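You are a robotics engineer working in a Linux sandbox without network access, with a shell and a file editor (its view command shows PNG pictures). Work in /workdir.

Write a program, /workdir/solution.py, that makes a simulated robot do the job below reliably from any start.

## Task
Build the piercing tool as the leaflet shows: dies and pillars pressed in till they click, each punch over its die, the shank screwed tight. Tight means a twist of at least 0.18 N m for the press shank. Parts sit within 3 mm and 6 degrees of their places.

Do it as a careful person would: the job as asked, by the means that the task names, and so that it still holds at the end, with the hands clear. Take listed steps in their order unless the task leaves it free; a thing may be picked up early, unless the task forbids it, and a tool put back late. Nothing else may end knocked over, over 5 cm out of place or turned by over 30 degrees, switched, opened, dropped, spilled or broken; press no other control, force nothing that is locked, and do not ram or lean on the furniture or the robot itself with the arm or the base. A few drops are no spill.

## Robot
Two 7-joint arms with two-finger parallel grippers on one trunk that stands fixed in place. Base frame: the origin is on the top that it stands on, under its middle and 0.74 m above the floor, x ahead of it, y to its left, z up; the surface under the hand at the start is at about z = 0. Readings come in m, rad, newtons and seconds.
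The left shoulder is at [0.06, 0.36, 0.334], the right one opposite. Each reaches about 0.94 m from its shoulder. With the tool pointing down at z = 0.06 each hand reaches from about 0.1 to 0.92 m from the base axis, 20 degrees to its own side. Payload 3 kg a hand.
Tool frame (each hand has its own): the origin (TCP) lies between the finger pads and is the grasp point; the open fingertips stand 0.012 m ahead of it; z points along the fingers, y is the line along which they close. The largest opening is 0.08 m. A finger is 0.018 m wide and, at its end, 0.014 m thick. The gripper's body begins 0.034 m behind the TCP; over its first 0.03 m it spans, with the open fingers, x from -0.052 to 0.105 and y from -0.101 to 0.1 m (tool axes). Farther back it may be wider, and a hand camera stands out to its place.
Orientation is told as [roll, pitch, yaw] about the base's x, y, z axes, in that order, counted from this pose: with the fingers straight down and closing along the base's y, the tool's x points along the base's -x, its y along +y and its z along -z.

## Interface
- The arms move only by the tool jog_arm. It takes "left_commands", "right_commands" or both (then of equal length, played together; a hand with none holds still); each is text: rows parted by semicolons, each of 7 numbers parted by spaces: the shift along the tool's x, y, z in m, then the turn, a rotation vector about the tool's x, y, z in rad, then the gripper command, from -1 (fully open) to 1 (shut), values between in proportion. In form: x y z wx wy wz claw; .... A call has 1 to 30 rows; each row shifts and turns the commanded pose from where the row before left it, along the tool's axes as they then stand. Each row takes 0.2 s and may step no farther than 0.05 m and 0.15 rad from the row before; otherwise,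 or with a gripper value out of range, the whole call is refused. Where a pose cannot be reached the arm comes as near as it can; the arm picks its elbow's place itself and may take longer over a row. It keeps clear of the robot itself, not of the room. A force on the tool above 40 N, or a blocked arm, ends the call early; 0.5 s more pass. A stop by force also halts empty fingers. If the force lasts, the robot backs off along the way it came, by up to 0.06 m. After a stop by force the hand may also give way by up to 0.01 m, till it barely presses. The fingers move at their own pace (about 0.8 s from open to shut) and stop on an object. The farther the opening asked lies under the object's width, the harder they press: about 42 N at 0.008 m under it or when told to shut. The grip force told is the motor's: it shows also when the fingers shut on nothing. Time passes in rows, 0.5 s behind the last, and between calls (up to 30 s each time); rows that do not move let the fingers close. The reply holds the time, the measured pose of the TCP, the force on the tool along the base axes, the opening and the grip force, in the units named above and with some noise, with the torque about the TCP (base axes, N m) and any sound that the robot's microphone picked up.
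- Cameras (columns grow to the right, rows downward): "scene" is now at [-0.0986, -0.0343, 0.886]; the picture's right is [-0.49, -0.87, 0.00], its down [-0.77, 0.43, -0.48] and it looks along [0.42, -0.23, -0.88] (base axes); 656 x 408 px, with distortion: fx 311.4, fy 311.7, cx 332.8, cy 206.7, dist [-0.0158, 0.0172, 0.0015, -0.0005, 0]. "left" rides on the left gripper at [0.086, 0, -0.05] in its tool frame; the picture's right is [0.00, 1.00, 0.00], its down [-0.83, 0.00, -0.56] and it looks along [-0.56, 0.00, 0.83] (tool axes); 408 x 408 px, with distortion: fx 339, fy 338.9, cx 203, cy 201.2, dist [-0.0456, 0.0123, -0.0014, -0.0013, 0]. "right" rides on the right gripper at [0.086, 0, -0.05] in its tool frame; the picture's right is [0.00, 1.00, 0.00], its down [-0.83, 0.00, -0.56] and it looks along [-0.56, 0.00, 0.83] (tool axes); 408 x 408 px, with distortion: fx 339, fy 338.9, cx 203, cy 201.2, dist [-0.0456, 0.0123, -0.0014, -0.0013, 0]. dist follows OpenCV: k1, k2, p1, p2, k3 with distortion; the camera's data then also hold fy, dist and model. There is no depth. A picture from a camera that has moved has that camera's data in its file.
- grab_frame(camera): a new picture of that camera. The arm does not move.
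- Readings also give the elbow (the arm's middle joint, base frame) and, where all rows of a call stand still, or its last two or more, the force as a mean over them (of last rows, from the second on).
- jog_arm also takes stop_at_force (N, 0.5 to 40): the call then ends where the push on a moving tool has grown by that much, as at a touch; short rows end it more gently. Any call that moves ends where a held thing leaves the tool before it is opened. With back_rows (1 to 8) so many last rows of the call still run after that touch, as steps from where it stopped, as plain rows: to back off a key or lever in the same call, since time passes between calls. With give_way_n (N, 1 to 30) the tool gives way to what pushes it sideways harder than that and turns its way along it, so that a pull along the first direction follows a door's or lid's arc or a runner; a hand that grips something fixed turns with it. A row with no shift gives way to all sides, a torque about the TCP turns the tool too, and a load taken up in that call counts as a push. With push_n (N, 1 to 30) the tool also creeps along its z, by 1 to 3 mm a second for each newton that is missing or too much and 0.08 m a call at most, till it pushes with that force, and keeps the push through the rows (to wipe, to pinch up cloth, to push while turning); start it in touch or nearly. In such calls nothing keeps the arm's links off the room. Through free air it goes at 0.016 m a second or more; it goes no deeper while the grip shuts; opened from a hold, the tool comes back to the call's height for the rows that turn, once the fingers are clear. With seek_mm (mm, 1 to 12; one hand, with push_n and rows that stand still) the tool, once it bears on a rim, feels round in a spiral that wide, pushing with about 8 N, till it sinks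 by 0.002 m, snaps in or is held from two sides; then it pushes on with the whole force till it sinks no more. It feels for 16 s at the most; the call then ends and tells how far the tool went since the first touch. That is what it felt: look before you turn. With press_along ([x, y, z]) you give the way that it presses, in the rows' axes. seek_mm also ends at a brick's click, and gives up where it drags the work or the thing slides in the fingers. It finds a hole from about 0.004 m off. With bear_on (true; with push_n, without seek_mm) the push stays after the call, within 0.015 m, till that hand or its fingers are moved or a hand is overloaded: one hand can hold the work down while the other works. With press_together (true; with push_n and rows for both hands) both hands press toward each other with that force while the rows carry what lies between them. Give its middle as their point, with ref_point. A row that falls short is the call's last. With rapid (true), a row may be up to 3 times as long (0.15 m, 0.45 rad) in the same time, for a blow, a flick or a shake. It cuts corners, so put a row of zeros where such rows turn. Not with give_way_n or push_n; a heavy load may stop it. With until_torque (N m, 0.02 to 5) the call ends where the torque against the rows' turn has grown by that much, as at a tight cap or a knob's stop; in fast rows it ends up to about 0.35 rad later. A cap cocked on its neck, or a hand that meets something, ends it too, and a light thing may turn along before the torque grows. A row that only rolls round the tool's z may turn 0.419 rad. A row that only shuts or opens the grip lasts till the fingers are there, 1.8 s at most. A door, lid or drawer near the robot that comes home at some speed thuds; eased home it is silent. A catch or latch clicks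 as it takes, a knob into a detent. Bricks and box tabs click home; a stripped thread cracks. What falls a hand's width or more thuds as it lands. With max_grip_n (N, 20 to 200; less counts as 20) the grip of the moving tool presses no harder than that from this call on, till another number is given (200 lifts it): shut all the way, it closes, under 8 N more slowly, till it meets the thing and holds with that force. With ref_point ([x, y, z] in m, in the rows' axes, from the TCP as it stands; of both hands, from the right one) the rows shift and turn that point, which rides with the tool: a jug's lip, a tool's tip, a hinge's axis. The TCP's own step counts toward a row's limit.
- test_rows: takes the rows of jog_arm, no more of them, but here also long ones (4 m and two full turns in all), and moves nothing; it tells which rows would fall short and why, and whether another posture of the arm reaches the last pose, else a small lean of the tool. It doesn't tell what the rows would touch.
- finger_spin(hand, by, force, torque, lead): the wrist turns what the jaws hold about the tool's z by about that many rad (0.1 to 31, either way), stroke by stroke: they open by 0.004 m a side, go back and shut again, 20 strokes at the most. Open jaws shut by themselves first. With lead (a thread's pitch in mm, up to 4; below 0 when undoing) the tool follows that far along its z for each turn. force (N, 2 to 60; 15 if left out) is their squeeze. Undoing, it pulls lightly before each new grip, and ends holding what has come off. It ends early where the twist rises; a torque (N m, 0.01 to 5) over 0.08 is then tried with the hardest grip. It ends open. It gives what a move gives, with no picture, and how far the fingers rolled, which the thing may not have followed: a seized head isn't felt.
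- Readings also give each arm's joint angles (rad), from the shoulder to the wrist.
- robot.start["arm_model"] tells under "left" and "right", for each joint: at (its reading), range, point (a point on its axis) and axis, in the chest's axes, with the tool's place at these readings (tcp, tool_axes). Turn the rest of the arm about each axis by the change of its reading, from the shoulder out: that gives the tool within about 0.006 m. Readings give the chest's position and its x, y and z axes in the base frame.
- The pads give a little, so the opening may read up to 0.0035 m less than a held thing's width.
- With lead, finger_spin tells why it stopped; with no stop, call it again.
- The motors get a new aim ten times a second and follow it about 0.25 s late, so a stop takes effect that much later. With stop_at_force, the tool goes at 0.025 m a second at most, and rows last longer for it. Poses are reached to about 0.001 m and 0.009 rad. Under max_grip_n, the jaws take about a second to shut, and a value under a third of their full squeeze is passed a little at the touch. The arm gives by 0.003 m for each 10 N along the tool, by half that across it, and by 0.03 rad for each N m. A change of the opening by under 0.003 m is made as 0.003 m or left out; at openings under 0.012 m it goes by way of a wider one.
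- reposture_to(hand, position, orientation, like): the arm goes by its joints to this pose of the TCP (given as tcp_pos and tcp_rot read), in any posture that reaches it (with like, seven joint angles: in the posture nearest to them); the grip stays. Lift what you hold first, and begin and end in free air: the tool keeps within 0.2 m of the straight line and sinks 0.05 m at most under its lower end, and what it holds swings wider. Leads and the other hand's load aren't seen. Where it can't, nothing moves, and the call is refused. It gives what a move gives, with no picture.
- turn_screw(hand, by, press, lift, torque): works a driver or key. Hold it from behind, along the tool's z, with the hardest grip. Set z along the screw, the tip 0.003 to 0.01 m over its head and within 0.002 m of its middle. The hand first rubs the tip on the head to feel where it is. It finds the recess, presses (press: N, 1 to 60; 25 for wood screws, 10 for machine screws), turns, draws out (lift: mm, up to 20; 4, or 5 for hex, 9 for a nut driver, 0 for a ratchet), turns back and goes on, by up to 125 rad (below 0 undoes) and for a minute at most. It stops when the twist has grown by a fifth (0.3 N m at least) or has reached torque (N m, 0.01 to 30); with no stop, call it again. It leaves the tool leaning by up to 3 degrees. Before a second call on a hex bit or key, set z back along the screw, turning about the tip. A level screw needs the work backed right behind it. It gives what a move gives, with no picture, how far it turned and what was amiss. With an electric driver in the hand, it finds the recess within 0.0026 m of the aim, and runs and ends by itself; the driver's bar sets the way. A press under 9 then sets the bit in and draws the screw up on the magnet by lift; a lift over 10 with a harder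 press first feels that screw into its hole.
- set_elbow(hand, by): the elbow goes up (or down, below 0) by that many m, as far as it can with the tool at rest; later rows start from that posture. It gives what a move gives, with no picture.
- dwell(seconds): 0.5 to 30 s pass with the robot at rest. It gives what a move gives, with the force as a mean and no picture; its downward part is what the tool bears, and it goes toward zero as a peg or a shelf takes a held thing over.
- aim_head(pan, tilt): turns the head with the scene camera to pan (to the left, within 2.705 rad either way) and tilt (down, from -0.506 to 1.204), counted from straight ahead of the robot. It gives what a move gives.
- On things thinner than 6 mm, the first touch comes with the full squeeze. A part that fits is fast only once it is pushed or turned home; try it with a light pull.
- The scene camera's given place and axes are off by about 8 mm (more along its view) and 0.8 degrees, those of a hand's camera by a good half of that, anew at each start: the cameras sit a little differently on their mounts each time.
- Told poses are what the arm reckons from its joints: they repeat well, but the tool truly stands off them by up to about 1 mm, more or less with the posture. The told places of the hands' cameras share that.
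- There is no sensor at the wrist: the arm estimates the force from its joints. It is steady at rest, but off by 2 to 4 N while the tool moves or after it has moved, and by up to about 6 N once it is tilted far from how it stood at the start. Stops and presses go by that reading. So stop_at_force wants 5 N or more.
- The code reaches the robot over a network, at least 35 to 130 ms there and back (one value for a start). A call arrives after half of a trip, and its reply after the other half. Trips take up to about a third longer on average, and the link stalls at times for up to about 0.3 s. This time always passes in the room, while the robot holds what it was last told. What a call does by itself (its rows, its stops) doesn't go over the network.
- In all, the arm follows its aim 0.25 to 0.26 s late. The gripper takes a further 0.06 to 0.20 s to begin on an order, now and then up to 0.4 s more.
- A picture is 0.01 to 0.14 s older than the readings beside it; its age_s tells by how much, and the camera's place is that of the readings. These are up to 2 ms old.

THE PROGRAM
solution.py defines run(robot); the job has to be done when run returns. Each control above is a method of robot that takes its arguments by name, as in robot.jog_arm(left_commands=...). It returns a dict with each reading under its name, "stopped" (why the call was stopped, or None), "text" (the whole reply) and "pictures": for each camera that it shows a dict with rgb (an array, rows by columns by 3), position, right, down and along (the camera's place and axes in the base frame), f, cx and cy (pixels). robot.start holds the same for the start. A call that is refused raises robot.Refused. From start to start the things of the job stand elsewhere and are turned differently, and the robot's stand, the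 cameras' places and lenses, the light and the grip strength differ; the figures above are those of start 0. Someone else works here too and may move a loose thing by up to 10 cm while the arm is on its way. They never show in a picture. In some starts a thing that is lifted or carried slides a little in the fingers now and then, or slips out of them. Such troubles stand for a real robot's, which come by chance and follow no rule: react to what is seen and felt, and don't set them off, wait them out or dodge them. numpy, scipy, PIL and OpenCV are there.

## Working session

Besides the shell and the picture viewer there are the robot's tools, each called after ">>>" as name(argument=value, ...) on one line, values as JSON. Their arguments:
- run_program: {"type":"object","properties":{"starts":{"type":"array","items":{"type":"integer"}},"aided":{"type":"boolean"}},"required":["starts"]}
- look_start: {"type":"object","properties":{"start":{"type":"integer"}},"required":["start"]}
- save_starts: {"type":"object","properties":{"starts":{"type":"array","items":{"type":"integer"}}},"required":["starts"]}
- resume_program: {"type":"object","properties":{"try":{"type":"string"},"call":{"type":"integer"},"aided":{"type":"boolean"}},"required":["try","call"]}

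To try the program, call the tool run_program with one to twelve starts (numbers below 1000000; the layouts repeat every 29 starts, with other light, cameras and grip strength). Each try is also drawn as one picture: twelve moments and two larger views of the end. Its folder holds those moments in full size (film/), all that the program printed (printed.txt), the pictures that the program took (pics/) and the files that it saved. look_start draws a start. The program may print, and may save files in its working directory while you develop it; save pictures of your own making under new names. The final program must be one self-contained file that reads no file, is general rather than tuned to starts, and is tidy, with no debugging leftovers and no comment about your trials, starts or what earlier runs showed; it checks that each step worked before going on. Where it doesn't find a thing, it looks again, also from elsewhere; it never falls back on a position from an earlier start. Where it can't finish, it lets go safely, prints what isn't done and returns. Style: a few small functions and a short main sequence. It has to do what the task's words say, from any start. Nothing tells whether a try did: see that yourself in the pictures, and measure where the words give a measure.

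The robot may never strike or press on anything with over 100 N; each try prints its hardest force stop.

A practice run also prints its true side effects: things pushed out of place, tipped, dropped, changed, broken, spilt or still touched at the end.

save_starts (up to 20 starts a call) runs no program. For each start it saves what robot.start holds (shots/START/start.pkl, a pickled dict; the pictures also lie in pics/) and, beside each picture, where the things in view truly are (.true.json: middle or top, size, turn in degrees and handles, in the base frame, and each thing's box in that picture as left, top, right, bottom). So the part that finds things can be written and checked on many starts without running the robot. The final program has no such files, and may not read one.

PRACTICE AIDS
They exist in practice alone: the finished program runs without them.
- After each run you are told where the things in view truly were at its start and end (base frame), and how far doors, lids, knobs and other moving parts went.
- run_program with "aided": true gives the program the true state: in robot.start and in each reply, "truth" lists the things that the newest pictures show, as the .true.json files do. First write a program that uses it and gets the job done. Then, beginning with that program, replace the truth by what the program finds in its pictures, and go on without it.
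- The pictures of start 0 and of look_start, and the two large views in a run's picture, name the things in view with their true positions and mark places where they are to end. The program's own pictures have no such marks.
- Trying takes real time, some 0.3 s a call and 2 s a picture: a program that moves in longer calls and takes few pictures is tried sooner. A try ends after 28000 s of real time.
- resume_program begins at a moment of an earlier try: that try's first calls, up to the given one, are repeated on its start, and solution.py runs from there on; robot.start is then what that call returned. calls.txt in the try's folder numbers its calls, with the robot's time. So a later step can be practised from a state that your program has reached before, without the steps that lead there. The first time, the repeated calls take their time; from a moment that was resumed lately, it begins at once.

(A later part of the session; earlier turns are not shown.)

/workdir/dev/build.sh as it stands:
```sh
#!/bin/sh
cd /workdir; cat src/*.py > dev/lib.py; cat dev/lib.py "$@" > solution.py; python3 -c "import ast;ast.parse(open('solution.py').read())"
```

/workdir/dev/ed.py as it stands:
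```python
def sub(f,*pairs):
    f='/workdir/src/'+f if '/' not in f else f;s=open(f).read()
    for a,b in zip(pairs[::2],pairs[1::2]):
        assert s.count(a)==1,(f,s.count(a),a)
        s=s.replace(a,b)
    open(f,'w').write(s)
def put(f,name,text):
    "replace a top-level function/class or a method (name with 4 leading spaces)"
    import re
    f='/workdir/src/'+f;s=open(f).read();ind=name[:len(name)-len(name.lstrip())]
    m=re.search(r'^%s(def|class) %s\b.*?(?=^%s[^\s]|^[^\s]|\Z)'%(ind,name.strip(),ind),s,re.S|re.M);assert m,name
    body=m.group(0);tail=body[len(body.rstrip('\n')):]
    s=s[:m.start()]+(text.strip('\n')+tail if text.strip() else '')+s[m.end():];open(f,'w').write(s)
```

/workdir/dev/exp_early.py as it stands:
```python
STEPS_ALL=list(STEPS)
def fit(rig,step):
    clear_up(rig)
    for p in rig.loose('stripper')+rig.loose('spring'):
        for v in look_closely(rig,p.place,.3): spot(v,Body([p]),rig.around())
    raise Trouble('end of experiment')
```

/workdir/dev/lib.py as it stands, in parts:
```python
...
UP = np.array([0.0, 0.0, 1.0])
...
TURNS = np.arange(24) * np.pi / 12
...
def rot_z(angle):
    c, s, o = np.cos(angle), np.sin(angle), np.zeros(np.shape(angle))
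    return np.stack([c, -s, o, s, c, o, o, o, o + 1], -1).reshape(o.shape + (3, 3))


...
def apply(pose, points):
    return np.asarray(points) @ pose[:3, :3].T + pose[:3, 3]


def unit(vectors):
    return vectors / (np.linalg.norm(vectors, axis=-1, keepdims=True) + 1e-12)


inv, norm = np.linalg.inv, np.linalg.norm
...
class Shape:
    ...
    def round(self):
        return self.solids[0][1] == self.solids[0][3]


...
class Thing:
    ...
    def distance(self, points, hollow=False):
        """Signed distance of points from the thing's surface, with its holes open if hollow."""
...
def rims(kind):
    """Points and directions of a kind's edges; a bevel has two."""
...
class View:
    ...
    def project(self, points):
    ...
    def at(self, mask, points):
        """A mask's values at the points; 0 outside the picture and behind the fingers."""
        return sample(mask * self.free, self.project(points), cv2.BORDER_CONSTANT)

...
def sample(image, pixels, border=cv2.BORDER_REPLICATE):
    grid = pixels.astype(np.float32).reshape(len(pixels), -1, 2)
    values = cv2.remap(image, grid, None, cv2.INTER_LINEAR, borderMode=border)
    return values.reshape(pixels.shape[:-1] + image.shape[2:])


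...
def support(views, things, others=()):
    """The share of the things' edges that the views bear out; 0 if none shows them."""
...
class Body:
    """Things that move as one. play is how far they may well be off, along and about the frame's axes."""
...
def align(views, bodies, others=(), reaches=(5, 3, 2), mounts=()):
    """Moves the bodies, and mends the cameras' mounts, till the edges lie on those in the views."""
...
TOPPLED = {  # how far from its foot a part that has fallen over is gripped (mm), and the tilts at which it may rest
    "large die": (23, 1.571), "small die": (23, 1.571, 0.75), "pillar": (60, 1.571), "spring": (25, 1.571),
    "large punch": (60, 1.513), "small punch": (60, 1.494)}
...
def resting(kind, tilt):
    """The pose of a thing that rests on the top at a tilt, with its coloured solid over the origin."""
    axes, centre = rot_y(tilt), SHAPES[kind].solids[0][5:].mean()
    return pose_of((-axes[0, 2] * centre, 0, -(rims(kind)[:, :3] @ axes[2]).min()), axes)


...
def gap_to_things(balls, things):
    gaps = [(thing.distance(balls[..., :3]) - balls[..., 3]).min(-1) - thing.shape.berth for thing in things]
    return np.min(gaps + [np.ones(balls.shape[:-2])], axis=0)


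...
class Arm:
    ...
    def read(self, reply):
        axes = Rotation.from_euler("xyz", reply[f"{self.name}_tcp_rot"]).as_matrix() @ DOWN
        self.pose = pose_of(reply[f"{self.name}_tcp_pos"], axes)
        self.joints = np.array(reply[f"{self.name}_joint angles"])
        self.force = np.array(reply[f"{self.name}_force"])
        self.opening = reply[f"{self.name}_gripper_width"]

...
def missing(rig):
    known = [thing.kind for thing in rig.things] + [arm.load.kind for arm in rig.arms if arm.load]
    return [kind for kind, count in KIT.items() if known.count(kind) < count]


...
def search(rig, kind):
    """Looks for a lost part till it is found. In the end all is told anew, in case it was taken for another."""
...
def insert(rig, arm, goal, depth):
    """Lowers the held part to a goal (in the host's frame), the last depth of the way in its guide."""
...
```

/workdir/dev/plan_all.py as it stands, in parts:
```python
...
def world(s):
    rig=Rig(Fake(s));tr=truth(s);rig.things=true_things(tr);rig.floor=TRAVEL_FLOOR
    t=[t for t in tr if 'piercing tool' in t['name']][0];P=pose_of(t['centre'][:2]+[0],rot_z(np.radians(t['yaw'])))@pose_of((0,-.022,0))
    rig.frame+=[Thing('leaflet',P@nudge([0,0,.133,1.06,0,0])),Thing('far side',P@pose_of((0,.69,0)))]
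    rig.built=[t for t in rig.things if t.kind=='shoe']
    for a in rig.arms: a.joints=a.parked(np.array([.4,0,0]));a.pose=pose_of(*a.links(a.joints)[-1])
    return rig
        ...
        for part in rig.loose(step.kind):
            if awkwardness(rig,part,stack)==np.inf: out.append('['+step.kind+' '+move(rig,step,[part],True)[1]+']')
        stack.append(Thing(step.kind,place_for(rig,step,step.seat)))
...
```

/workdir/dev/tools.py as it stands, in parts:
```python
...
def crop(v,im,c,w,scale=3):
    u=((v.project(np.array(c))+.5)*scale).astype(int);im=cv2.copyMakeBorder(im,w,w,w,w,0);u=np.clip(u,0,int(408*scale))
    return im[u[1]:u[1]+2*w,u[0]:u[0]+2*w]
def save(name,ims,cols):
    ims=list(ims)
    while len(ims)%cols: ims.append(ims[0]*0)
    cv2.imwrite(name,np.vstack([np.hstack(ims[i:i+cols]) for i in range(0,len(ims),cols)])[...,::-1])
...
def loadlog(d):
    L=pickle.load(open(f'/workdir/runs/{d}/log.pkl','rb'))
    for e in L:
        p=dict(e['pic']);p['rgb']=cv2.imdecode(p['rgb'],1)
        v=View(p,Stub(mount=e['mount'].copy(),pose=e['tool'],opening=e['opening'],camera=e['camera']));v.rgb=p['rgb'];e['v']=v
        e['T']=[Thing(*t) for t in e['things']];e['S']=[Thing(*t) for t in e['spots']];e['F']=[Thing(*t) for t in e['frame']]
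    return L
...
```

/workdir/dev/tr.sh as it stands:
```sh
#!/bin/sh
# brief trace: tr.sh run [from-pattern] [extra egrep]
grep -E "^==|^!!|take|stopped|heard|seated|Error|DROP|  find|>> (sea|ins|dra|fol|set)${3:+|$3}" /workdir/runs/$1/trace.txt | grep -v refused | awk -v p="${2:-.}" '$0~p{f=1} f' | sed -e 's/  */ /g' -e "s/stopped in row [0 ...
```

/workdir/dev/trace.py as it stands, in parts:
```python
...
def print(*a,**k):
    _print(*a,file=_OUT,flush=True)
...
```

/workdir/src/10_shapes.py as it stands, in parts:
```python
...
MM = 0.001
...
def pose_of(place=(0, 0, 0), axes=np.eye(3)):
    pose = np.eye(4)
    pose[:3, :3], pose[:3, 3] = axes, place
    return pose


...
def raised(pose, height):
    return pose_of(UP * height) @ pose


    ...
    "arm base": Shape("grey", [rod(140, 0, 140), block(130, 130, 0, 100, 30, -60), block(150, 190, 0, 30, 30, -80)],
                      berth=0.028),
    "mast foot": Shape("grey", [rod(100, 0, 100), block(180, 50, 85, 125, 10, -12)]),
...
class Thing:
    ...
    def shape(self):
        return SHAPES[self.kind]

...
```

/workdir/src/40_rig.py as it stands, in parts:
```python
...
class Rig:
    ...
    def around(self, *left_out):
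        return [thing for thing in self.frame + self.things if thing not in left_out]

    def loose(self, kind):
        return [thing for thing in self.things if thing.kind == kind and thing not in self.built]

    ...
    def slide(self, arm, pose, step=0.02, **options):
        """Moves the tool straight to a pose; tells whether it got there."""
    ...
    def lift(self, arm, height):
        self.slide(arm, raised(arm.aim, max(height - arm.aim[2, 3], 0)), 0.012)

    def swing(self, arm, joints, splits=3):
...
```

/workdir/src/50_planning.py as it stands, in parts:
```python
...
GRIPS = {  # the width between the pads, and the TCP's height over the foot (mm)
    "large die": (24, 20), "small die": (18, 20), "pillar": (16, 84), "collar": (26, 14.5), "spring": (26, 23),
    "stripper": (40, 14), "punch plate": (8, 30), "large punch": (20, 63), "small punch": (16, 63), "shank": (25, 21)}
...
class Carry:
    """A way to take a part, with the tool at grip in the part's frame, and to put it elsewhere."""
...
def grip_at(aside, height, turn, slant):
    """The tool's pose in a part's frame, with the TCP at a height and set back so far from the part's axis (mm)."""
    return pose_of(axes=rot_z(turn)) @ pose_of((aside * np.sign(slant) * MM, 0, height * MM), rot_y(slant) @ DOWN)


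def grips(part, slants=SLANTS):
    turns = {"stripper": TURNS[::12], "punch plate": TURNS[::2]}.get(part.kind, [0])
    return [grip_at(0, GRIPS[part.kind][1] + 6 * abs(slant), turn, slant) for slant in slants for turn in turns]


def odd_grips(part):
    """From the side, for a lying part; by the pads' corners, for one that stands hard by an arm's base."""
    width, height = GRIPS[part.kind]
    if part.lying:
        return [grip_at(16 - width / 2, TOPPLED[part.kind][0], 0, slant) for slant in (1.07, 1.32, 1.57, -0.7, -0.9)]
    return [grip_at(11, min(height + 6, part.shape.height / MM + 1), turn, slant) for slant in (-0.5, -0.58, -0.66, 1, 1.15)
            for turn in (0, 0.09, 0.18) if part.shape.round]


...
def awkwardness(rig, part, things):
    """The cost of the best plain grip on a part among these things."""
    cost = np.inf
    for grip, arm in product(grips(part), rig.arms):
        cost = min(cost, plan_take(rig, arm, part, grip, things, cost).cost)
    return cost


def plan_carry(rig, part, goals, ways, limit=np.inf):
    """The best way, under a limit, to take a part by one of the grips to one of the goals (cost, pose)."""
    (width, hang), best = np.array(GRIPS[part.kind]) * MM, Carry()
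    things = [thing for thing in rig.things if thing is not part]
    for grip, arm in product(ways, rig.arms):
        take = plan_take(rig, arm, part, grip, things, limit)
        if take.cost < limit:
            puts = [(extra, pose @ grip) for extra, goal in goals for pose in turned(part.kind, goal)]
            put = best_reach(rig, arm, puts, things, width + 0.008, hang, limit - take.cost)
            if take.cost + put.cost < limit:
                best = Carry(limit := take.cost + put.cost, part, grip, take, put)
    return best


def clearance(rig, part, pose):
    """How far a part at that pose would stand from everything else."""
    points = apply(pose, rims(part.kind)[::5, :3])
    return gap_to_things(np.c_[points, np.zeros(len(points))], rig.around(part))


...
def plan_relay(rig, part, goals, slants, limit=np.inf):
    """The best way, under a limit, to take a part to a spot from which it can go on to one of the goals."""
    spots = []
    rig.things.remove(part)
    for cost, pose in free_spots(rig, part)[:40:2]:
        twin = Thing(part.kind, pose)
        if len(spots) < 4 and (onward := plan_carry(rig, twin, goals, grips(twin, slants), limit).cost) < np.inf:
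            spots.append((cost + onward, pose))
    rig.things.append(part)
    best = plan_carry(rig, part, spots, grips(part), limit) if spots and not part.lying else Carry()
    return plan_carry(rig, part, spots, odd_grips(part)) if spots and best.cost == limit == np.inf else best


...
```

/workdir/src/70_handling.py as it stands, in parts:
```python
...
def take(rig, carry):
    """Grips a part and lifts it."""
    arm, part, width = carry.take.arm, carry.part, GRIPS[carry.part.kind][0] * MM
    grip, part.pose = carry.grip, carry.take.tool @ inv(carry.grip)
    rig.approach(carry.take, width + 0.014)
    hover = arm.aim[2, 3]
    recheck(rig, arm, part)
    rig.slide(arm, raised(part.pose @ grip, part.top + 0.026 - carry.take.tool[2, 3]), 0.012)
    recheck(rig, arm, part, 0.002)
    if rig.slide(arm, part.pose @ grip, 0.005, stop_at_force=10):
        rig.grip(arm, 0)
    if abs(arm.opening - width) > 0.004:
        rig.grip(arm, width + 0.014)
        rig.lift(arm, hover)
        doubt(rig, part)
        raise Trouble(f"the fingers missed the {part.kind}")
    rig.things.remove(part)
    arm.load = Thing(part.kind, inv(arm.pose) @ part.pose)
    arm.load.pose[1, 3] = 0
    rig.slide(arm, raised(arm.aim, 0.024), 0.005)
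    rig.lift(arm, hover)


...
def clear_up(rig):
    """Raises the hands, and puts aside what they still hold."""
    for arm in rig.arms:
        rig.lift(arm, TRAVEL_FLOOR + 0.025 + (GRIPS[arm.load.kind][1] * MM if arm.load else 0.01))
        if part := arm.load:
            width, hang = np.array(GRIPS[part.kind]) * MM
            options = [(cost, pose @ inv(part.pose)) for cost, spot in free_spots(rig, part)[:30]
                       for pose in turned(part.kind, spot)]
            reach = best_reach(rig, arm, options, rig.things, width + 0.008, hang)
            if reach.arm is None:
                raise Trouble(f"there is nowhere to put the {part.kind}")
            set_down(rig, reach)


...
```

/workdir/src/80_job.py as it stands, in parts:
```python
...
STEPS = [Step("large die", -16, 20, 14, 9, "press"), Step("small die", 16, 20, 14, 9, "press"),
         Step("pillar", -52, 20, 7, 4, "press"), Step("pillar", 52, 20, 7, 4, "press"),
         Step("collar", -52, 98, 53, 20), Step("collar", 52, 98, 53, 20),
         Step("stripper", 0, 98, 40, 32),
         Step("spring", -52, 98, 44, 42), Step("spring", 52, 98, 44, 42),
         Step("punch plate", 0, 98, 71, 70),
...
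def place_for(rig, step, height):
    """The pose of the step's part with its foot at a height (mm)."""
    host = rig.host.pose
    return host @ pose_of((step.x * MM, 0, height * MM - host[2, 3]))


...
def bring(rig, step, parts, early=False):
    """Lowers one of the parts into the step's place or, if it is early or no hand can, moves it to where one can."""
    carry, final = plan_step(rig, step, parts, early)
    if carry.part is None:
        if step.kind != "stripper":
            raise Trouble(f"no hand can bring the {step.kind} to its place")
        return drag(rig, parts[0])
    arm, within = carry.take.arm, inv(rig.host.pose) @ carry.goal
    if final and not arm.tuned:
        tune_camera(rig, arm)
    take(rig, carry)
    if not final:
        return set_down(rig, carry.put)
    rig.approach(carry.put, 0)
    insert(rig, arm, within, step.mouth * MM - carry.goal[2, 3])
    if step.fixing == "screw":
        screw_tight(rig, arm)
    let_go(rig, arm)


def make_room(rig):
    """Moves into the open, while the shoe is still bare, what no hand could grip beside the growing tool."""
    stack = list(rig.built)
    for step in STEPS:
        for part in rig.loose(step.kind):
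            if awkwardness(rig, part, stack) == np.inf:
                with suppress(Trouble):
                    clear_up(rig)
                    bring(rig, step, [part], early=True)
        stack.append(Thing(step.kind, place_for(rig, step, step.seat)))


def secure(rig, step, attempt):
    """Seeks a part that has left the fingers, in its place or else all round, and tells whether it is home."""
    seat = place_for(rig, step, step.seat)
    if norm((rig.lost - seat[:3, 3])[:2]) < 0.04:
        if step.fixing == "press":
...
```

```bash
cd /workdir/dev && python3 - <<'E'
from ed import *
import re
sub('10_shapes.py','berth=0.028','berth=0.031')
s=open('/workdir/src/50_planning.py').read()
print(s.count('things = [thing for thing in rig.things if thing is not part]'))
s=s.replace('things = [thing for thing in rig.things if thing is not part]','things = rig.around(part)')
open('/workdir/src/50_planning.py','w').write(s)
sub('50_planning.py','''    return [grip_at(11, min(height + 6, part.shape.height / MM + 1), turn, slant) for slant in (-0.5, -0.58, -0.66, 1, 1.15)
            for turn in (0, 0.09, 0.18) if part.shape.round]
''','''    return [grip_at(12, min(height + 6, part.shape.height / MM + 1) + higher, turn, slant) for higher in (0, 3)
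            for slant in (-0.52, -0.6, -0.7, 1, 1.15) for turn in (0, 0.13) if part.shape.round]
''')
sub('70_handling.py','options, rig.things, width','options, rig.around(), width')
sub('40_rig.py','''        self.slide(arm, raised(arm.aim, max(height - arm.aim[2, 3], 0)), 0.012)
''','''        if height > arm.aim[2, 3] + MM:
            self.slide(arm, raised(arm.aim, height - arm.aim[2, 3]), 0.012)
''')
put('80_job.py','make_room','''
def make_room(rig):
    """Moves into the open, while the shoe is still bare, what no hand could grip beside the growing tool."""
    stack = list(rig.built)
    for step in STEPS:
        for _ in range(4):
            with suppress(Trouble):
                clear_up(rig)
                if step.kind in missing(rig):
                    search(rig, step.kind)
                parts = [part for part in rig.loose(step.kind) if awkwardness(rig, part, rig.frame + stack) == np.inf]
                if not parts:
                    break
                bring(rig, step, parts, early=True)
        stack.append(Thing(step.kind, place_for(rig, step, step.seat)))
''')
sub('/workdir/dev/plan_all.py','awkwardness(rig,part,stack)','awkwardness(rig,part,rig.frame+stack)','''    t=[t for t in tr if 'piercing''','''    if s==2: rig.things+=[Thing('collar',pose_of((.205,.355,0))),Thing('small punch',pose_of((.257,.426,0)))]
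    t=[t for t in tr if 'piercing''','(0,-.022,0)','(0,-.0247,0)')
E
cd /workdir; sh dev/build.sh dev/trace.py; cd dev
(python3 plan_all.py 2 2a 2b 2c 12 20 > ../tmp/pa1.txt 2>&1 & python3 plan_all.py 7 11 6 47 25 17 33 > ../tmp/pa2.txt 2>&1; wait); cat ../tmp/pa1.txt ../tmp/pa2.txt
```

```text
3
2 [spring XXX] [spring XXX] 24s r2pr0 r4//pr0 r3//pr0 l3/pr0 r1 r8// r6 r2 XXX r2 r1 r4// l4/>r1 44s
2a [spring XXX] [spring XXX] 23s r2pr0 r4//pr0 r3//pr0 l3/pr0 r1 r8// r6 r2 XXX r2 r2 r4// l4/>r1 44s
2b [spring r16//>] 15s r2pr0 r4//pr0 r3//pr0 l3/pr0 r1 r8// r6 r2 l4// r2 r2 r4// l4/>r1 36s
2c [spring r15//>] 15s r2pr0 r4//pr0 r3//pr0 l3/pr0 r1 r8// r6 r2 l4// r2 r1 r4// l4/>r1 36s
12 [shank l9//>] 9s r3/pl0 l2pl0 l1pl0 l4//pl0 l1 r3/ r11///>r4/ l2 r2 l2/ l6// l1 l1 29s
20 5s l2pl0 l2/pl0 l1pl0 l4//pl1 r3/ l4/ r5 l1 l3/ r4// l8// l2/ l4 26s
7 5s l2pl0 l2pl0 l1pr1 l4/pl0 r1 r3/ r3 r1 l2/ l1 l7// l5// l1 21s
11 6s r3/pr3 r4//pr3 l3//pr3 r4//pr3 r3/ r3/ r5 r3/ r6//// r3/ l7//// r7//// r4 29s
6 [stripper the stripper is hemmed in] 7s l2/pl0 l2pl0 l1pl0 r3//pl0 l1 r3/ the stripper is hemmed in l1 r2 l1 l1 l1 l5 28s
47 [stripper drag:r8//@-55[-48. -15.]>] 9s l3/pl1 l2pl1 l1pr0 l1pl0 r1 r1 r19////>l2 r1 r4/ r6 l1 r1 l4/>r1 28s
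25 6s l3/pl1 l4//pl4/ l2pl0 l10//pl6/ l3// r8/// r14///>r9 l3 r8//// r5/// l2 l4// l3 56s
17 5s l3pr1 l2pl0 l1pr0 l2pl0 l1 r2 l7/ r1 l1 r1 l1 l6// r2 20s
33 5s l3/pr1 r2/pr3/ l2pr0 l4//pl4 r2 r8// r6/ r1 r4// r2/ r1 r3// l4 26s
```

```bash
cd /workdir/dev && python3 - <<'E'
from ed import *
sub('50_planning.py','''    return [grip_at(12, min(height + 6, part.shape.height / MM + 1) + higher, turn, slant) for higher in (0, 3)
            for slant in (-0.52, -0.6, -0.7, 1, 1.15) for turn in (0, 0.13) if part.shape.round]
''','''    return [grip_at(aside, min(height + 6, part.shape.height / MM + 1) + higher, 0, slant)
            for aside, higher in ((10, 0), (14, 4)) for slant in (-0.53, -0.6, -0.7, 1, 1.15) if part.shape.round]
''','''    points = apply(pose, rims(part.kind)[::5, :3])
    return gap_to_things(np.c_[points, np.zeros(len(points))], rig.around(part))
''','''    return min(thing.distance(apply(pose, rims(part.kind)[::5, :3])).min() for thing in rig.around(part))
''')
sub('70_handling.py','''    if rig.slide(arm, part.pose @ grip, 0.005, stop_at_force=10):
''','''    if rig.slide(arm, part.pose @ grip, 0.005, stop_at_force=10) or norm((arm.pose - part.pose @ grip)[:3, 3]) < 0.003:
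''')
E
cd /workdir; sh dev/build.sh dev/trace.py dev/exp_early.py; cd dev
(python3 plan_all.py 2 2a 2b 2d > ../tmp/pa1.txt 2>&1 & python3 plan_all.py 6 47 19 26 > ../tmp/pa2.txt 2>&1; wait); cat ../tmp/pa1.txt ../tmp/pa2.txt
```

```text
2 [spring r13//>] 14s r2pr0 r4//pr0 r3//pr0 l3/pr0 r1 r8// r6 r2 r3// r2 r1 r4// l4/>r1 37s
2a [spring r14//>] 14s r2pr0 r4//pr0 r3//pr0 l3/pr0 r1 r8// r6 r2 r3/ r2 r2 r4// l4/>r1 38s
2b [spring r13//>] 14s r2pr0 r4//pr0 r3//pr0 l3/pr0 r1 r8// r6 r2 r3// r2 r2 r4// l4/>r1 42s
2d [spring r14//>] 16s r2pr0 r4//pr0 r3//pr0 l3/pr0 r1 r8// r6 r2 r3/ r2 r2 r4// l4/>r1 42s
6 [stripper drag:l7@55[99. 10.]>] 8s l2/pl0 l2pl0 l1pl0 r3//pl0 l1 r3/ l3/ l1 r2 l1 l1 l1 l5 28s
47 [stripper drag:r8//@-55[-89.  45.]>] 11s l3/pl1 l2pl1 l1pr0 l1pl0 r1 r1 r11// r1 r4/ r6 l1 r1 l4/>r1 31s
19 [stripper drag:r4@55[44. 23.]>] 10s r2pr0 r2/pr0 r2/pr0 l2pr0 r2 r3 drag:r1@-0[100.  -3.]>r3 r1 r2 l3 r1 r1 r2 40s
26 [stripper drag:r2@0[21. 45.]>] 17s l3/pr0 r2pr0 r1pr0 r2/pr0 r1 r2 r3 r1 r1 r1 l2 l2 l4 32s
```

>>> run_program(starts=[2,31,12], aided=true)

```text
start 2: the program ran to its end; ended at 200 s after 98 calls; force stops 0; side effects: none; picture: runs/028_start2/film.png
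truly, at the start (base frame, m): die shoe middle [0.268, 0.281, 0.01], turned 56.0 degrees; blue die spring middle [0.167, 0.309, 0.014], turned -59.0 degrees; stripper collar middle [0.233, 0.096, 0.006], turned -103.0 degrees; blue die spring middle [0.438, 0.138, 0.014], turned -137.0 degrees; large piercing punch middle [0.394, 0.168, 0.031], turned -139.0 degrees; black stripper plate middle [0.111, 0.165, 0.005], turned -40.0 degrees; orange punch plate middle [0.312, 0.006, 0.018], turned 56.0 degrees; guide pillar middle [0.583, 0.389, 0.052], turned -130.0 degrees; guide pillar middle [0.549, 0.349, 0.052], turned -130.0 degrees; large die button middle [0.292, 0.133, 0.01], turned 59.0 degrees; small die button middle [0.518, 0.176, 0.01], turned -38.0 degrees; press shank middle [0.328, 0.464, 0.018], turned -156.0 degrees; piercing tool leaflet middle [0.521, -0.027, 0.133], turned -130.0 degrees; reducer leaflet middle [0.888, -0.04, 0.133], turned 45.0 degrees; pillar and punch holder middle [0.532, 0.329, 0.012], turned -130.0 degrees
truly, at the end (base frame, m): die shoe middle [0.268, 0.281, 0.01], turned 56.0 degrees; stripper collar middle [0.205, 0.355, 0.006], turned -57.0 degrees; blue die spring middle [0.439, 0.396, 0.014], turned -145.0 degrees; stripper collar middle [0.233, 0.096, 0.006], turned -103.0 degrees; blue die spring middle [0.438, 0.138, 0.014], turned -137.0 degrees; large piercing punch middle [0.394, 0.168, 0.031], turned -139.0 degrees; small piercing punch middle [0.257, 0.426, 0.031], turned -135.0 degrees; black stripper plate middle [0.111, 0.165, 0.005], turned -40.0 degrees; orange punch plate middle [0.312, 0.006, 0.018], turned 56.0 degrees; guide pillar middle [0.583, 0.389, 0.052], turned -130.0 degrees; guide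 pillar middle [0.549, 0.349, 0.052], turned -130.0 degrees; large die button middle [0.292, 0.133, 0.01], turned 59.0 degrees; small die button middle [0.518, 0.176, 0.01], turned -38.0 degrees; press shank middle [0.328, 0.464, 0.018], turned -156.0 degrees

start 31: the program ran to its end; ended at 259 s after 134 calls; force stops 0; side effects: none; picture: runs/028_start31/film.png
truly, at the start (base frame, m): die shoe middle [0.268, 0.281, 0.01], turned 56.0 degrees; stripper collar middle [0.205, 0.355, 0.006], turned -57.0 degrees; blue die spring middle [0.167, 0.309, 0.014], turned -59.0 degrees; stripper collar middle [0.233, 0.096, 0.006], turned -103.0 degrees; blue die spring middle [0.438, 0.138, 0.014], turned -137.0 degrees; large piercing punch middle [0.394, 0.168, 0.031], turned -139.0 degrees; black stripper plate middle [0.111, 0.165, 0.005], turned -40.0 degrees; orange punch plate middle [0.312, 0.006, 0.018], turned 56.0 degrees; guide pillar middle [0.583, 0.389, 0.052], turned -130.0 degrees; guide pillar middle [0.549, 0.349, 0.052], turned -130.0 degrees; large die button middle [0.292, 0.133, 0.01], turned 59.0 degrees; small die button middle [0.518, 0.176, 0.01], turned -38.0 degrees; press shank middle [0.328, 0.464, 0.018], turned -156.0 degrees; piercing tool leaflet middle [0.521, -0.027, 0.133], turned -130.0 degrees; pillar and punch holder middle [0.532, 0.329, 0.012], turned -130.0 degrees; reducer leaflet middle [0.888, -0.04, 0.133], turned 45.0 degrees
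truly, at the end (base frame, m): die shoe middle [0.268, 0.281, 0.01], turned 56.0 degrees; stripper collar middle [0.205, 0.355, 0.006], turned -57.0 degrees; blue die spring middle [0.44, 0.399, 0.014], turned -154.0 degrees; stripper collar middle [0.233, 0.096, 0.006], turned -103.0 degrees; blue die spring middle [0.438, 0.138, 0.014], turned -137.0 degrees; large piercing punch middle [0.394, 0.168, 0.031], turned -139.0 degrees; small piercing punch middle [0.257, 0.426, 0.031], turned -135.0 degrees; black stripper plate middle [0.111, 0.165, 0.005], turned -40.0 degrees; orange punch plate middle [0.312, 0.006, 0.018], turned 56.0 degrees; guide pillar middle [0.583, 0.389, 0.052], turned -130.0 degrees; guide pillar middle [0.549, 0.349, 0.052], turned -130.0 degrees; large die button middle [0.292, 0.133, 0.01], turned 59.0 degrees; small die button middle [0.518, 0.176, 0.01], turned -38.0 degrees; press shank middle [0.328, 0.464, 0.018], turned -156.0 degrees

start 12: the program ran to its end; ended at 221 s after 113 calls; force stops 0; side effects: none; picture: runs/028_start12/film.png
truly, at the start (base frame, m): die shoe middle [0.354, -0.264, 0.01], turned -48.0 degrees; stripper collar middle [0.334, -0.37, 0.006], turned 57.0 degrees; blue die spring middle [0.541, -0.43, 0.014], turned -67.0 degrees; stripper collar middle [0.367, -0.496, 0.006], turned 149.0 degrees; blue die spring middle [0.482, -0.133, 0.014], turned -156.0 degrees; large piercing punch middle [0.066, -0.208, 0.031], turned -137.0 degrees; small piercing punch middle [0.371, -0.131, 0.031], turned -27.0 degrees; black stripper plate middle [0.246, -0.409, 0.005], turned -73.0 degrees; orange punch plate middle [0.535, -0.284, 0.018], turned 145.0 degrees; guide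 pillar middle [0.119, -0.044, 0.052], turned -54.0 degrees; guide pillar middle [0.15, -0.086, 0.052], turned -54.0 degrees; large die button middle [0.213, 0.138, 0.01], turned 159.0 degrees; small die button middle [0.282, -0.119, 0.01], turned 26.0 degrees; press shank middle [0.146, -0.273, 0.018], turned -96.0 degrees; piercing tool leaflet middle [0.591, -0.022, 0.133], turned -45.0 degrees
truly, at the end (base frame, m): die shoe middle [0.355, -0.264, 0.01], turned -48.0 degrees; stripper collar middle [0.334, -0.37, 0.006], turned 57.0 degrees; blue die spring middle [0.541, -0.43, 0.014], turned -67.0 degrees; stripper collar middle [0.367, -0.496, 0.006], turned 149.0 degrees; blue die spring middle [0.482, -0.133, 0.014], turned -156.0 degrees; large piercing punch middle [0.066, -0.208, 0.031], turned -137.0 degrees; small piercing punch middle [0.371, -0.131, 0.031], turned -27.0 degrees; black stripper plate middle [0.246, -0.409, 0.005], turned -73.0 degrees; orange punch plate middle [0.535, -0.284, 0.018], turned 145.0 degrees; guide pillar middle [0.119, -0.043, 0.052], turned -54.0 degrees; guide pillar middle [0.15, -0.085, 0.052], turned -54.0 degrees; large die button middle [0.213, 0.138, 0.01], turned 159.0 degrees; small die button middle [0.282, -0.119, 0.01], turned 26.0 degrees; press shank middle [0.261, -0.26, 0.018], turned 132.0 degrees
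```

```bash
cd /workdir; for s in 2 31 12; do echo "## $s"; sh dev/tr.sh 028_start$s "take" "spot|jog [lr] .* w(2|1|0)" | cut -c1-140| head -34; done
```

```text
## 2
 take right spring [166.7 309.3 0 ] slant -0.60 cost 7.6+5.1
!! #54 the right arm did not get through
 take right spring [166.7 309.3 0 ] slant -0.53 cost 8.0+4.7
 spot v12 spring 0.64 [-1.3 0.5 0 0 0 0 ]
 spot v13 spring 0.56 [-2.5 0.9 0 0 0 0 ]
 #63 jog r t132 [176.3 305.9 32.7] F [-0.3 -1.6 1.9] w23.5 
 #64 jog r t133 [176. 305.8 56.9] F [-0.3 -0.9 0 ] w23.5 foot [162.5 310.4 24.2] 
 #65 jog r t135 [175.4 305.5 148.2] F [ 0 -1.4 0.5] w23.5 foot [161.9 310.1 115.5] 
 >> set_down #65
 #68 jog r t143 [436.1 386.1 48.5] F [-0.1 0.2 -0.3] w24.0 foot [439.7 399.9 15.8] 
 #69 jog r t148 [436.3 386.5 33. ] F [ 0.2 -1.3 0.7] w24.0 foot [439.9 400.4 0.3] {'force'}
 spot v14 stripper 0.57 [ 0.5 -0.2 0 0 0 1.4]
 spot v15 spring 0.73 [ 0.7 -0.1 0 0 0 0 ]
 spot v16 spring 0.73 [-0.6 -4.3 0 0 0 0 ]
!! #90 end of experiment
## 31
 take right spring [166.7 309.1 0 ] slant -0.53 cost 8.0+4.9
 spot v24 spring 0.67 [-0.5 1.8 0 0 0 0 ]
 spot v25 spring 0.63 [-0.7 0.6 0 0 0 0 ]
 #102 jog r t188 [177.9 304.3 33.5] F [1.5 1.6 0.1] w24.1 
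 #103 jog r t190 [177.6 303.8 57.1] F [-0.3 0.2 -1. ] w24.1 foot [165.2 310.9 23.6] 
 #104 jog r t192 [177.4 303.9 147.9] F [0.7 0.4 1.6] w24.1 foot [165. 311. 114.4] 
 >> set_down #104
 #107 jog r t200 [432.6 387.4 49. ] F [-1.9 -0.3 -0.5] w24.1 foot [439.7 399.8 15.5] 
 #108 jog r t205 [433.2 387.6 33.6] F [-1.3 -1.6 4.5] w24.1 foot [440.4 400.1 0.2] 
 spot v26 stripper 0.60 [ 0.9 -1.1 0 0 0 4.1]
 spot v27 spring 0.75 [ 0.2 -0.4 0 0 0 0 ]
 spot v28 spring 0.73 [-1. -2.3 0 0 0 0 ]
!! #129 end of experiment
## 12
 take left shank [ 146.3 -273.3 0 ] slant -0.60 cost 5.2+3.6
 spot v12 shank 0.63 [ 1.2 -0.9 0 0 0 0 ]
 spot v13 shank 0.40 [2.1 1. 0 0 0 0 ]
 #66 jog l t135 [ 162.2 -266.2 30.9] F [-1.5 2.6 -0.1] w0.0 
!! #68 the fingers missed the shank
 >> search #68
 find [('shank', 0.65, [140, -280, 0.0], 0)]
 take left shank [ 139.7 -279.7 0 ] slant 1.00 cost 8.4+4.2
 spot v15 shank 0.61 [-1.4 0.4 0 0 0 0 ]
 spot v16 shank 0.63 [-0. 0.1 0 0 0 0 ]
 #90 jog l t182 [ 150.1 -272.8 31.1] F [-1. 2. -1.3] w23.8 
 #91 jog l t184 [ 150.4 -273. 54.3] F [-2. 2.6 -6.1] w23.8 foot [ 138.7 -279.6 23.2] 
 #92 jog l t186 [ 151.1 -272.3 146.2] F [-2.9 3.3 -4.8] w22.4 foot [ 139.5 -278.9 115.1] 
 >> set_down #92
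!! #92 the shank slipped out
 >> search #92
 find [('shank', 0.55, [261, -261, 0.0], 0)]
 spot v18 stripper 0.66 [-0.9 -0.3 0 0 0 5.3]
 spot v19 spring 0.74 [-0. -1.3 0 0 0 0 ]
 spot v20 spring 0.74 [ 1.4 -0.4 0 0 0 0 ]
!! #106 end of experiment
```

```bash
cd /workdir/dev && python3 - <<'E'
from ed import *
put('50_planning.py','odd_grips','''
def relay_grips(part):
    """Lists of grips for moving a part, the surest first.

    A lying part is taken from the side; one hard by an arm's base, nearer and nearer to the pads' corners.
    """
    width, height = GRIPS[part.kind]
    if part.lying:
        return [[grip_at(16 - width / 2, TOPPLED[part.kind][0], 0, slant) for slant in (1.07, 1.32, 1.57, -0.7, -0.9)]]
    return [grips(part)] + [[grip_at(aside, min(height + 6, part.shape.height / MM + 1) + higher, 0, slant)
                             for slant in (-0.53, -0.6, -0.7, 1, 1.15)]
                            for aside, higher in ((5, 0), (9, 0), (13.5, 4)) if part.shape.round]
''')
sub('50_planning.py','''    best = plan_carry(rig, part, spots, grips(part), limit) if spots and not part.lying else Carry()
    return plan_carry(rig, part, spots, odd_grips(part)) if spots and best.cost == limit == np.inf else best
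''','''    for ways in relay_grips(part) if spots else []:
        if (best := plan_carry(rig, part, spots, ways, limit)).part or limit < np.inf:
            return best
    return Carry()
''')
sub('80_job.py','if final and not arm.tuned:','if not arm.tuned:')
E
cd /workdir; sh dev/build.sh dev/trace.py; cd dev
(python3 plan_all.py 2 2a 2b 2d > ../tmp/pa1.txt 2>&1 & python3 plan_all.py 12 12a 12b > ../tmp/pa2.txt 2>&1; wait); cat ../tmp/pa1.txt ../tmp/pa2.txt
```

```text
2 [spring r13//>] 25s r2pr0 r4//pr0 r3//pr0 l3/pr0 r1 r8// r6 r2 r3// r2 r1 r4// l4/>r1 68s
2a [spring r14//>] 25s r2pr0 r4//pr0 r3//pr0 l3/pr0 r1 r8// r6 r2 r3/ r2 r2 r4// l4/>r1 57s
2b [spring r14//>] 24s r2pr0 r4//pr0 r3//pr0 l3/pr0 r1 r8// r6 r2 r3// r2 r2 r4// l4/>r1 62s
2d [spring r14//>] 20s r2pr0 r4//pr0 r3//pr0 l3/pr0 r1 r8// r6 r2 r3/ r2 r2 r4// l4/>r1 52s
12 [shank l10//>] 14s r3/pl0 l2pl0 l1pl0 l4//pl0 l1 r3/ r12///>r5/ l2 r2 l2/ l6// l1 l1 53s
12a [shank l10//>] 11s r3/pl0 l2pl0 l1pl0 l4//pl0 l1 r3/ r12///>r5/ l2 r2 l2/ l6// l1 l1 49s
12b [shank l11//>] 14s r3/pl0 l2pl0 l1pl0 l4//pl0 l1 r3/ r12///>r5/ l2 r2 l2/ l6// l1 l1 53s
```

```bash
cd /workdir; cat dev/test_fallen.py; cat dev/exp_drop.py | head -40; cat > tmp/lp.py <<'E'
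import sys;sys.path.insert(0,'/workdir/dev')
from tools import *
for d in ['021_start30','021_start37','021_start52','023_start3','023_start10','022_start10','022_start3']:
    L=loadlog(d)
    for i,e in enumerate(L):
        for t in e['truth'] or []:
            if t['name']=='guide pillar' and t['tilt']>30:
                v=e['v'];c=np.array(t['centre']);u=v.project(c)
                if norm(v.eye-c)<.3 and (abs(u-204)<170).all(): print(d,i,t['centre'],t['yaw'],t['tilt'],'dist %.2f'%norm(v.eye-c),u.round(),[k for k in t if k not in('name','centre','yaw','tilt','size','foot_top_z','box')])
E
python3 tmp/lp.py
```

```text
from tools import *
import re
ims=[]
for d in sys.argv[1:]:
    L=loadlog(d);txt=open(f'/workdir/runs/{d}/trace.txt').read();fallen=[]
    for k,p,n in re.findall(r'DROP (.*?) \[(.*?)\] view (\d+)',txt):
        p=np.array(p.split(),float)/1e3;e=L[int(n)+1];v=e['v'];drops=[np.array(q.split(),float)/1e3 for q in re.findall(r'DROP .*? \[(.*?)\]',txt)]
        known=e['F']+[t for t in e['T'] if min(norm(t.place-q) for q in drops)>.002]+fallen
        t0=time.time();got=find([v],[k],known,True);o=''
        for s,t,_ in sorted(find.all,key=lambda x:-x[0])[:4]:
            c=[x for x in e['truth'] if N.get(x['name'])==k] or [dict(centre=[9,9,9],tilt=0)];x=min(c,key=lambda x:norm(np.array(x['centre'])-t.middle))
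            o+=' | %.2f %s/%d e%.0f h%.0f'%(s,'L' if t.lying else 'U',x['tilt'],norm(np.array(x['centre'])-t.middle)*1e3,np.degrees(np.arctan2(t.pose[1,2],t.pose[0,2])))
        print(d[9:],'%-11s %.1fs'%(k,time.time()-t0),o)
        fallen+=got[:1]
        if got and got[0].lying: ims.append(crop(v,overlay(v,got[:1],3),got[0].middle,130))
save('/workdir/tmp/o.png',ims,6)
def _run(robot):
    rig=Rig(robot);survey(rig);dice=np.random.default_rng(int(abs(rig.built[0].place[0])*1e4))
    for n,kind in enumerate(['large die','small die','pillar','pillar','collar','spring','spring','large punch','small punch','shank','stripper','punch plate']):
        print('==',kind)
        try:
            part=next(t for t in rig.things if t.kind==kind and not hasattr(t,'dummy'))
            carry=plan_carry(rig,part,free_spots(rig,part)[:10],(0,.25,-.25,.5))
            if carry.part is None: continue
            take(rig,carry);arm=carry.take.arm;rig.approach(carry.put,0)
            if SHAPES[kind].round: rig.slide(arm,raised(arm.aim,-.04)@pose_of(axes=rot_y(-.7)))
            arm.claw=-1;rig.jog(arm,[np.r_[dice.normal(0,.012,2),0,0,0,0]]*3);arm.aim=arm.pose;arm.load=None
            d=Thing(kind,carry.goal);d.dummy=1;rig.things.append(d)
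            rig.lift(arm,.16);rig.call('dwell',seconds=2);print('DROP',kind,(d.place*1e3).round(),'view',len(_LOG));rig.look(arm)
            look_down(rig,arm,[d.place[:2]],.4)
        except (Trouble,StopIteration) as t: print('skip',t);clear_up(rig)
    print('ALL view',len(_LOG));look_everywhere(rig)
021_start30 44 [0.58, 0.192, 0.008] 76.0 90 dist 0.23 [276.  49.] []
021_start30 45 [0.58, 0.192, 0.008] 76.0 90 dist 0.13 [331. 104.] []
021_start30 50 [0.508, 0.611, 0.008] 164.0 90 dist 0.26 [228. 201.] []
021_start37 32 [0.294, -0.32, 0.008] 90.0 90 dist 0.20 [287.  87.] []
021_start37 33 [0.294, -0.32, 0.008] 90.0 90 dist 0.13 [323. 223.] []
021_start37 44 [0.289, -0.035, 0.008] -12.0 90 dist 0.25 [321.  52.] []
021_start37 48 [0.289, -0.035, 0.008] -12.0 90 dist 0.20 [266. 128.] []
021_start37 49 [0.289, -0.035, 0.008] -12.0 90 dist 0.13 [302. 219.] []
021_start52 52 [0.178, 0.002, 0.008] -164.0 90 dist 0.26 [294. 242.] []
021_start52 54 [0.178, 0.002, 0.008] -164.0 90 dist 0.27 [331. 187.] []
023_start3 86 [0.507, 0.358, 0.032] 141.0 90 dist 0.25 [99. 69.] []
023_start3 87 [0.507, 0.358, 0.032] 141.0 90 dist 0.20 [ 80. 177.] []
023_start3 207 [0.507, 0.358, 0.032] 141.0 90 dist 0.28 [170. 182.] []
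023_start3 208 [0.507, 0.358, 0.032] 141.0 90 dist 0.20 [157. 155.] []
022_start10 66 [0.339, 0.011, 0.008] -164.0 90 dist 0.24 [198. 205.] []
022_start10 67 [0.339, 0.011, 0.008] -164.0 90 dist 0.24 [197. 206.] []
```

```bash
cd /workdir; cat > tmp/lp.py <<'E'
import sys;sys.path.insert(0,'/workdir/dev')
from tools import *
ims=[]
for d,ids in [('021_start30',(44,45,50)),('021_start37',(32,33,48,49)),('021_start52',(52,)),('023_start3',(87,208)),('022_start10',(66,67))]:
    L=loadlog(d)
    for i in ids:
        e=L[i];v=e['v']
        t=min([t for t in e['truth'] if t['name']=='guide pillar' and t['tilt']>30],key=lambda t:norm(v.project(np.array(t['centre']))-204))
        c=np.array(t['centre']);s=min(4.,24*norm(v.eye-c)*.62);im=cv2.resize(v.rgb,None,fx=s,fy=s,interpolation=cv2.INTER_CUBIC)
        im=(255*(im/255.)**.75).astype(np.uint8)
        ims.append(crop(v,im,c,200,s))
save('tmp/o.png',ims,4)
E
python3 tmp/lp.py
```

```text
(no output)
```

View /workdir/tmp/o.png

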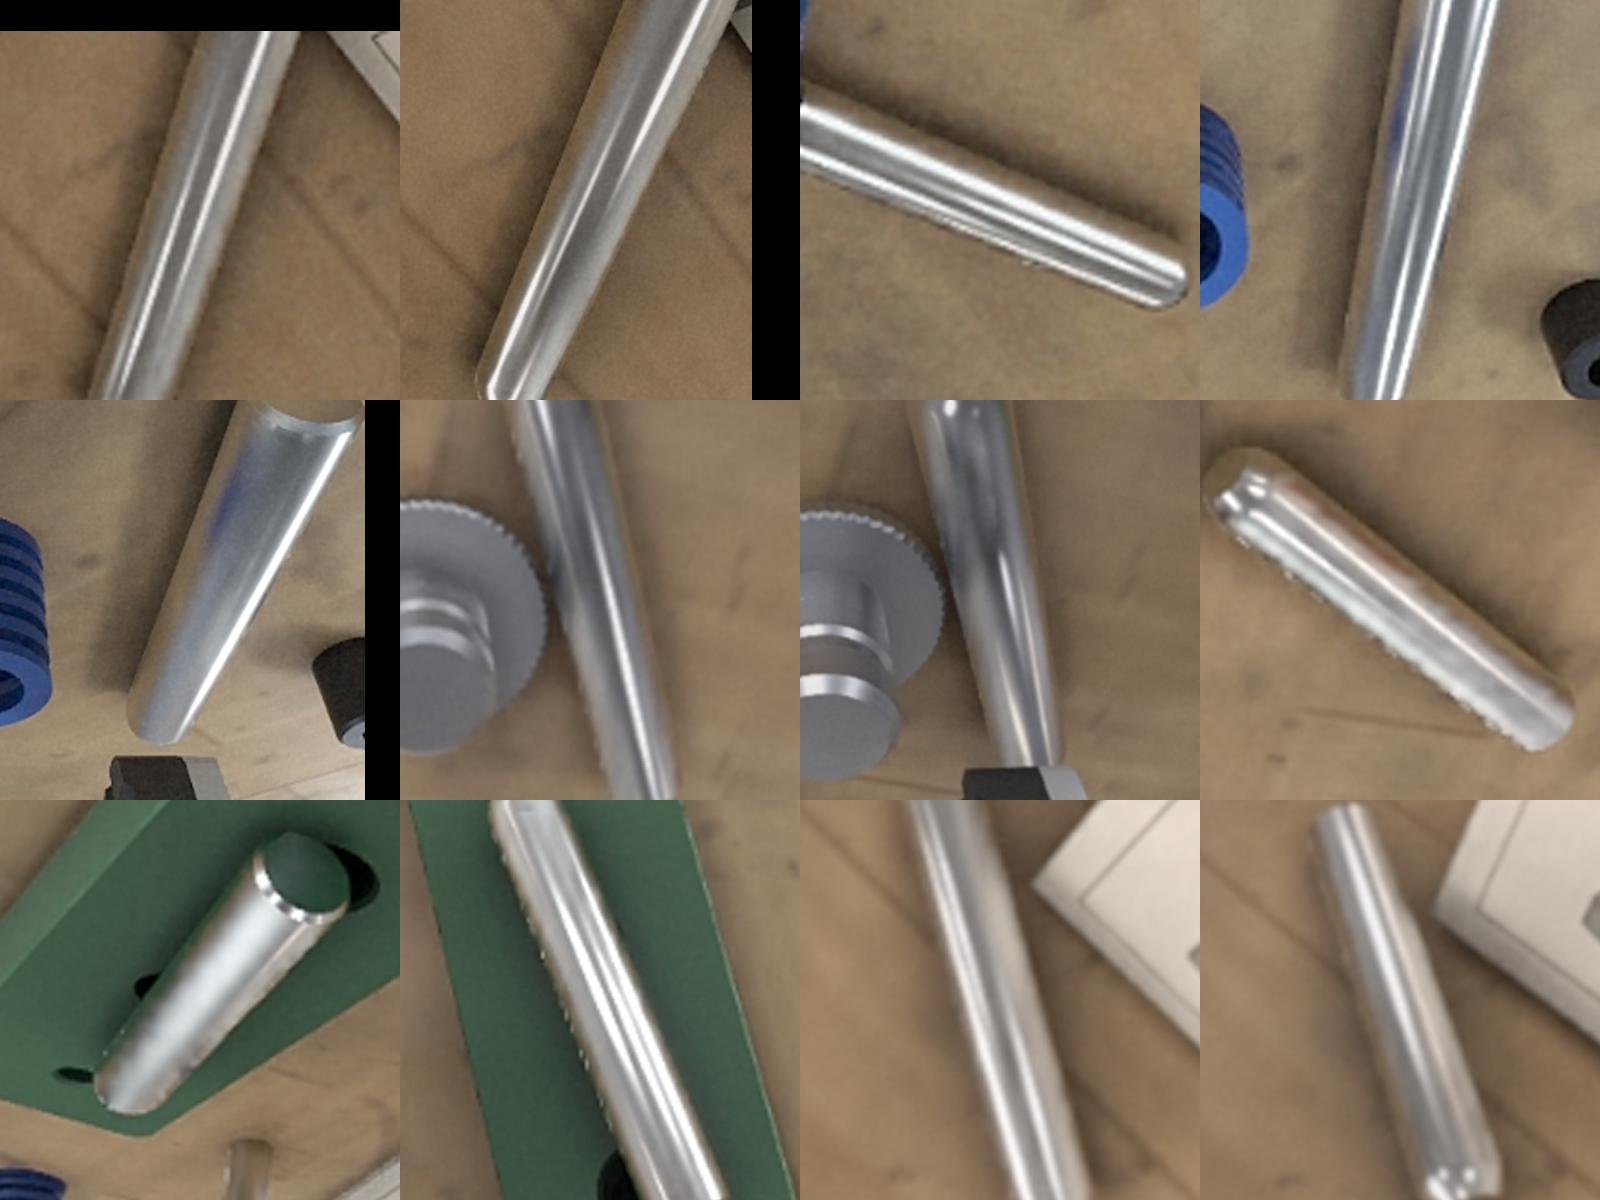

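```bash
cd /workdir; cat > tmp/lp2.py <<'E'
import sys;sys.path.insert(0,'/workdir/dev')
from tools import *
ims=[];data=[]
for d in ['021_start30','021_start37','021_start52','023_start3','022_start10']:
    L=loadlog(d);n=0
    for i,e in enumerate(L):
        v=e['v']
        for t in e['truth'] or []:
            c=np.array(t['centre'])
            if t['name']=='guide pillar' and t['tilt']>80 and norm(v.eye-c)<.43 and v.at(1,c[None])>.9 and n<9:
                best=None
                for turn in TURNS[:12]:
                    p=Thing('pillar',pose_of(c*[1,1,0]+UP*(c[2]-.008),rot_z(turn))@resting('pillar',1.571)@pose_of((0,0,-.00215)))
                    align([v],[Body([p])],[],(8,4,2));s=support([v],[p])-20*norm(p.middle-c)
                    if best is None or s>best[0]: best=s,p
                p=best[1];ends=v.at(1,apply(p.pose,[[0,0,0],[0,0,.094]]))
                if ends.min()<.9: continue
                n+=1;data.append((d,i,v,p))
                eye=apply(inv(p.pose),v.eye);a=np.arctan2(eye[1],eye[0])+np.linspace(-1.3,1.3,40);s=np.arange(-8,102,.33)*MM
                pts=np.stack(np.broadcast_arrays(.008*np.cos(a)[:,None],.008*np.sin(a)[:,None],s[None]),-1)
                im=sample(v.image,v.project(apply(p.pose,pts))).clip(0,255).astype(np.uint8)
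                G=norm(im[8:-8,4:].astype(float)-im[8:-8,:-4],axis=-1).mean(0);S=s[2:-2]/MM
                f,tp=np.median(G[(S>3)&(S<9)]),np.median(G[(S>85)&(S<91)])
                im=cv2.resize(im,None,fx=1.5,fy=1.5);im=cv2.copyMakeBorder(im,16,0,0,0,0)
                ims.append(cv2.putText(im,'%s v%d d%.2f up%.2f  L %.1f R %.1f'%(d[:3]+d[9:],i,norm(v.eye-c),unit(v.eye-c)[2],f,tp),(2,12),0,.45,(255,255,0)))
save('tmp/o.png',ims,3)
E
python3 tmp/lp2.py
```

```text
(no output)
```

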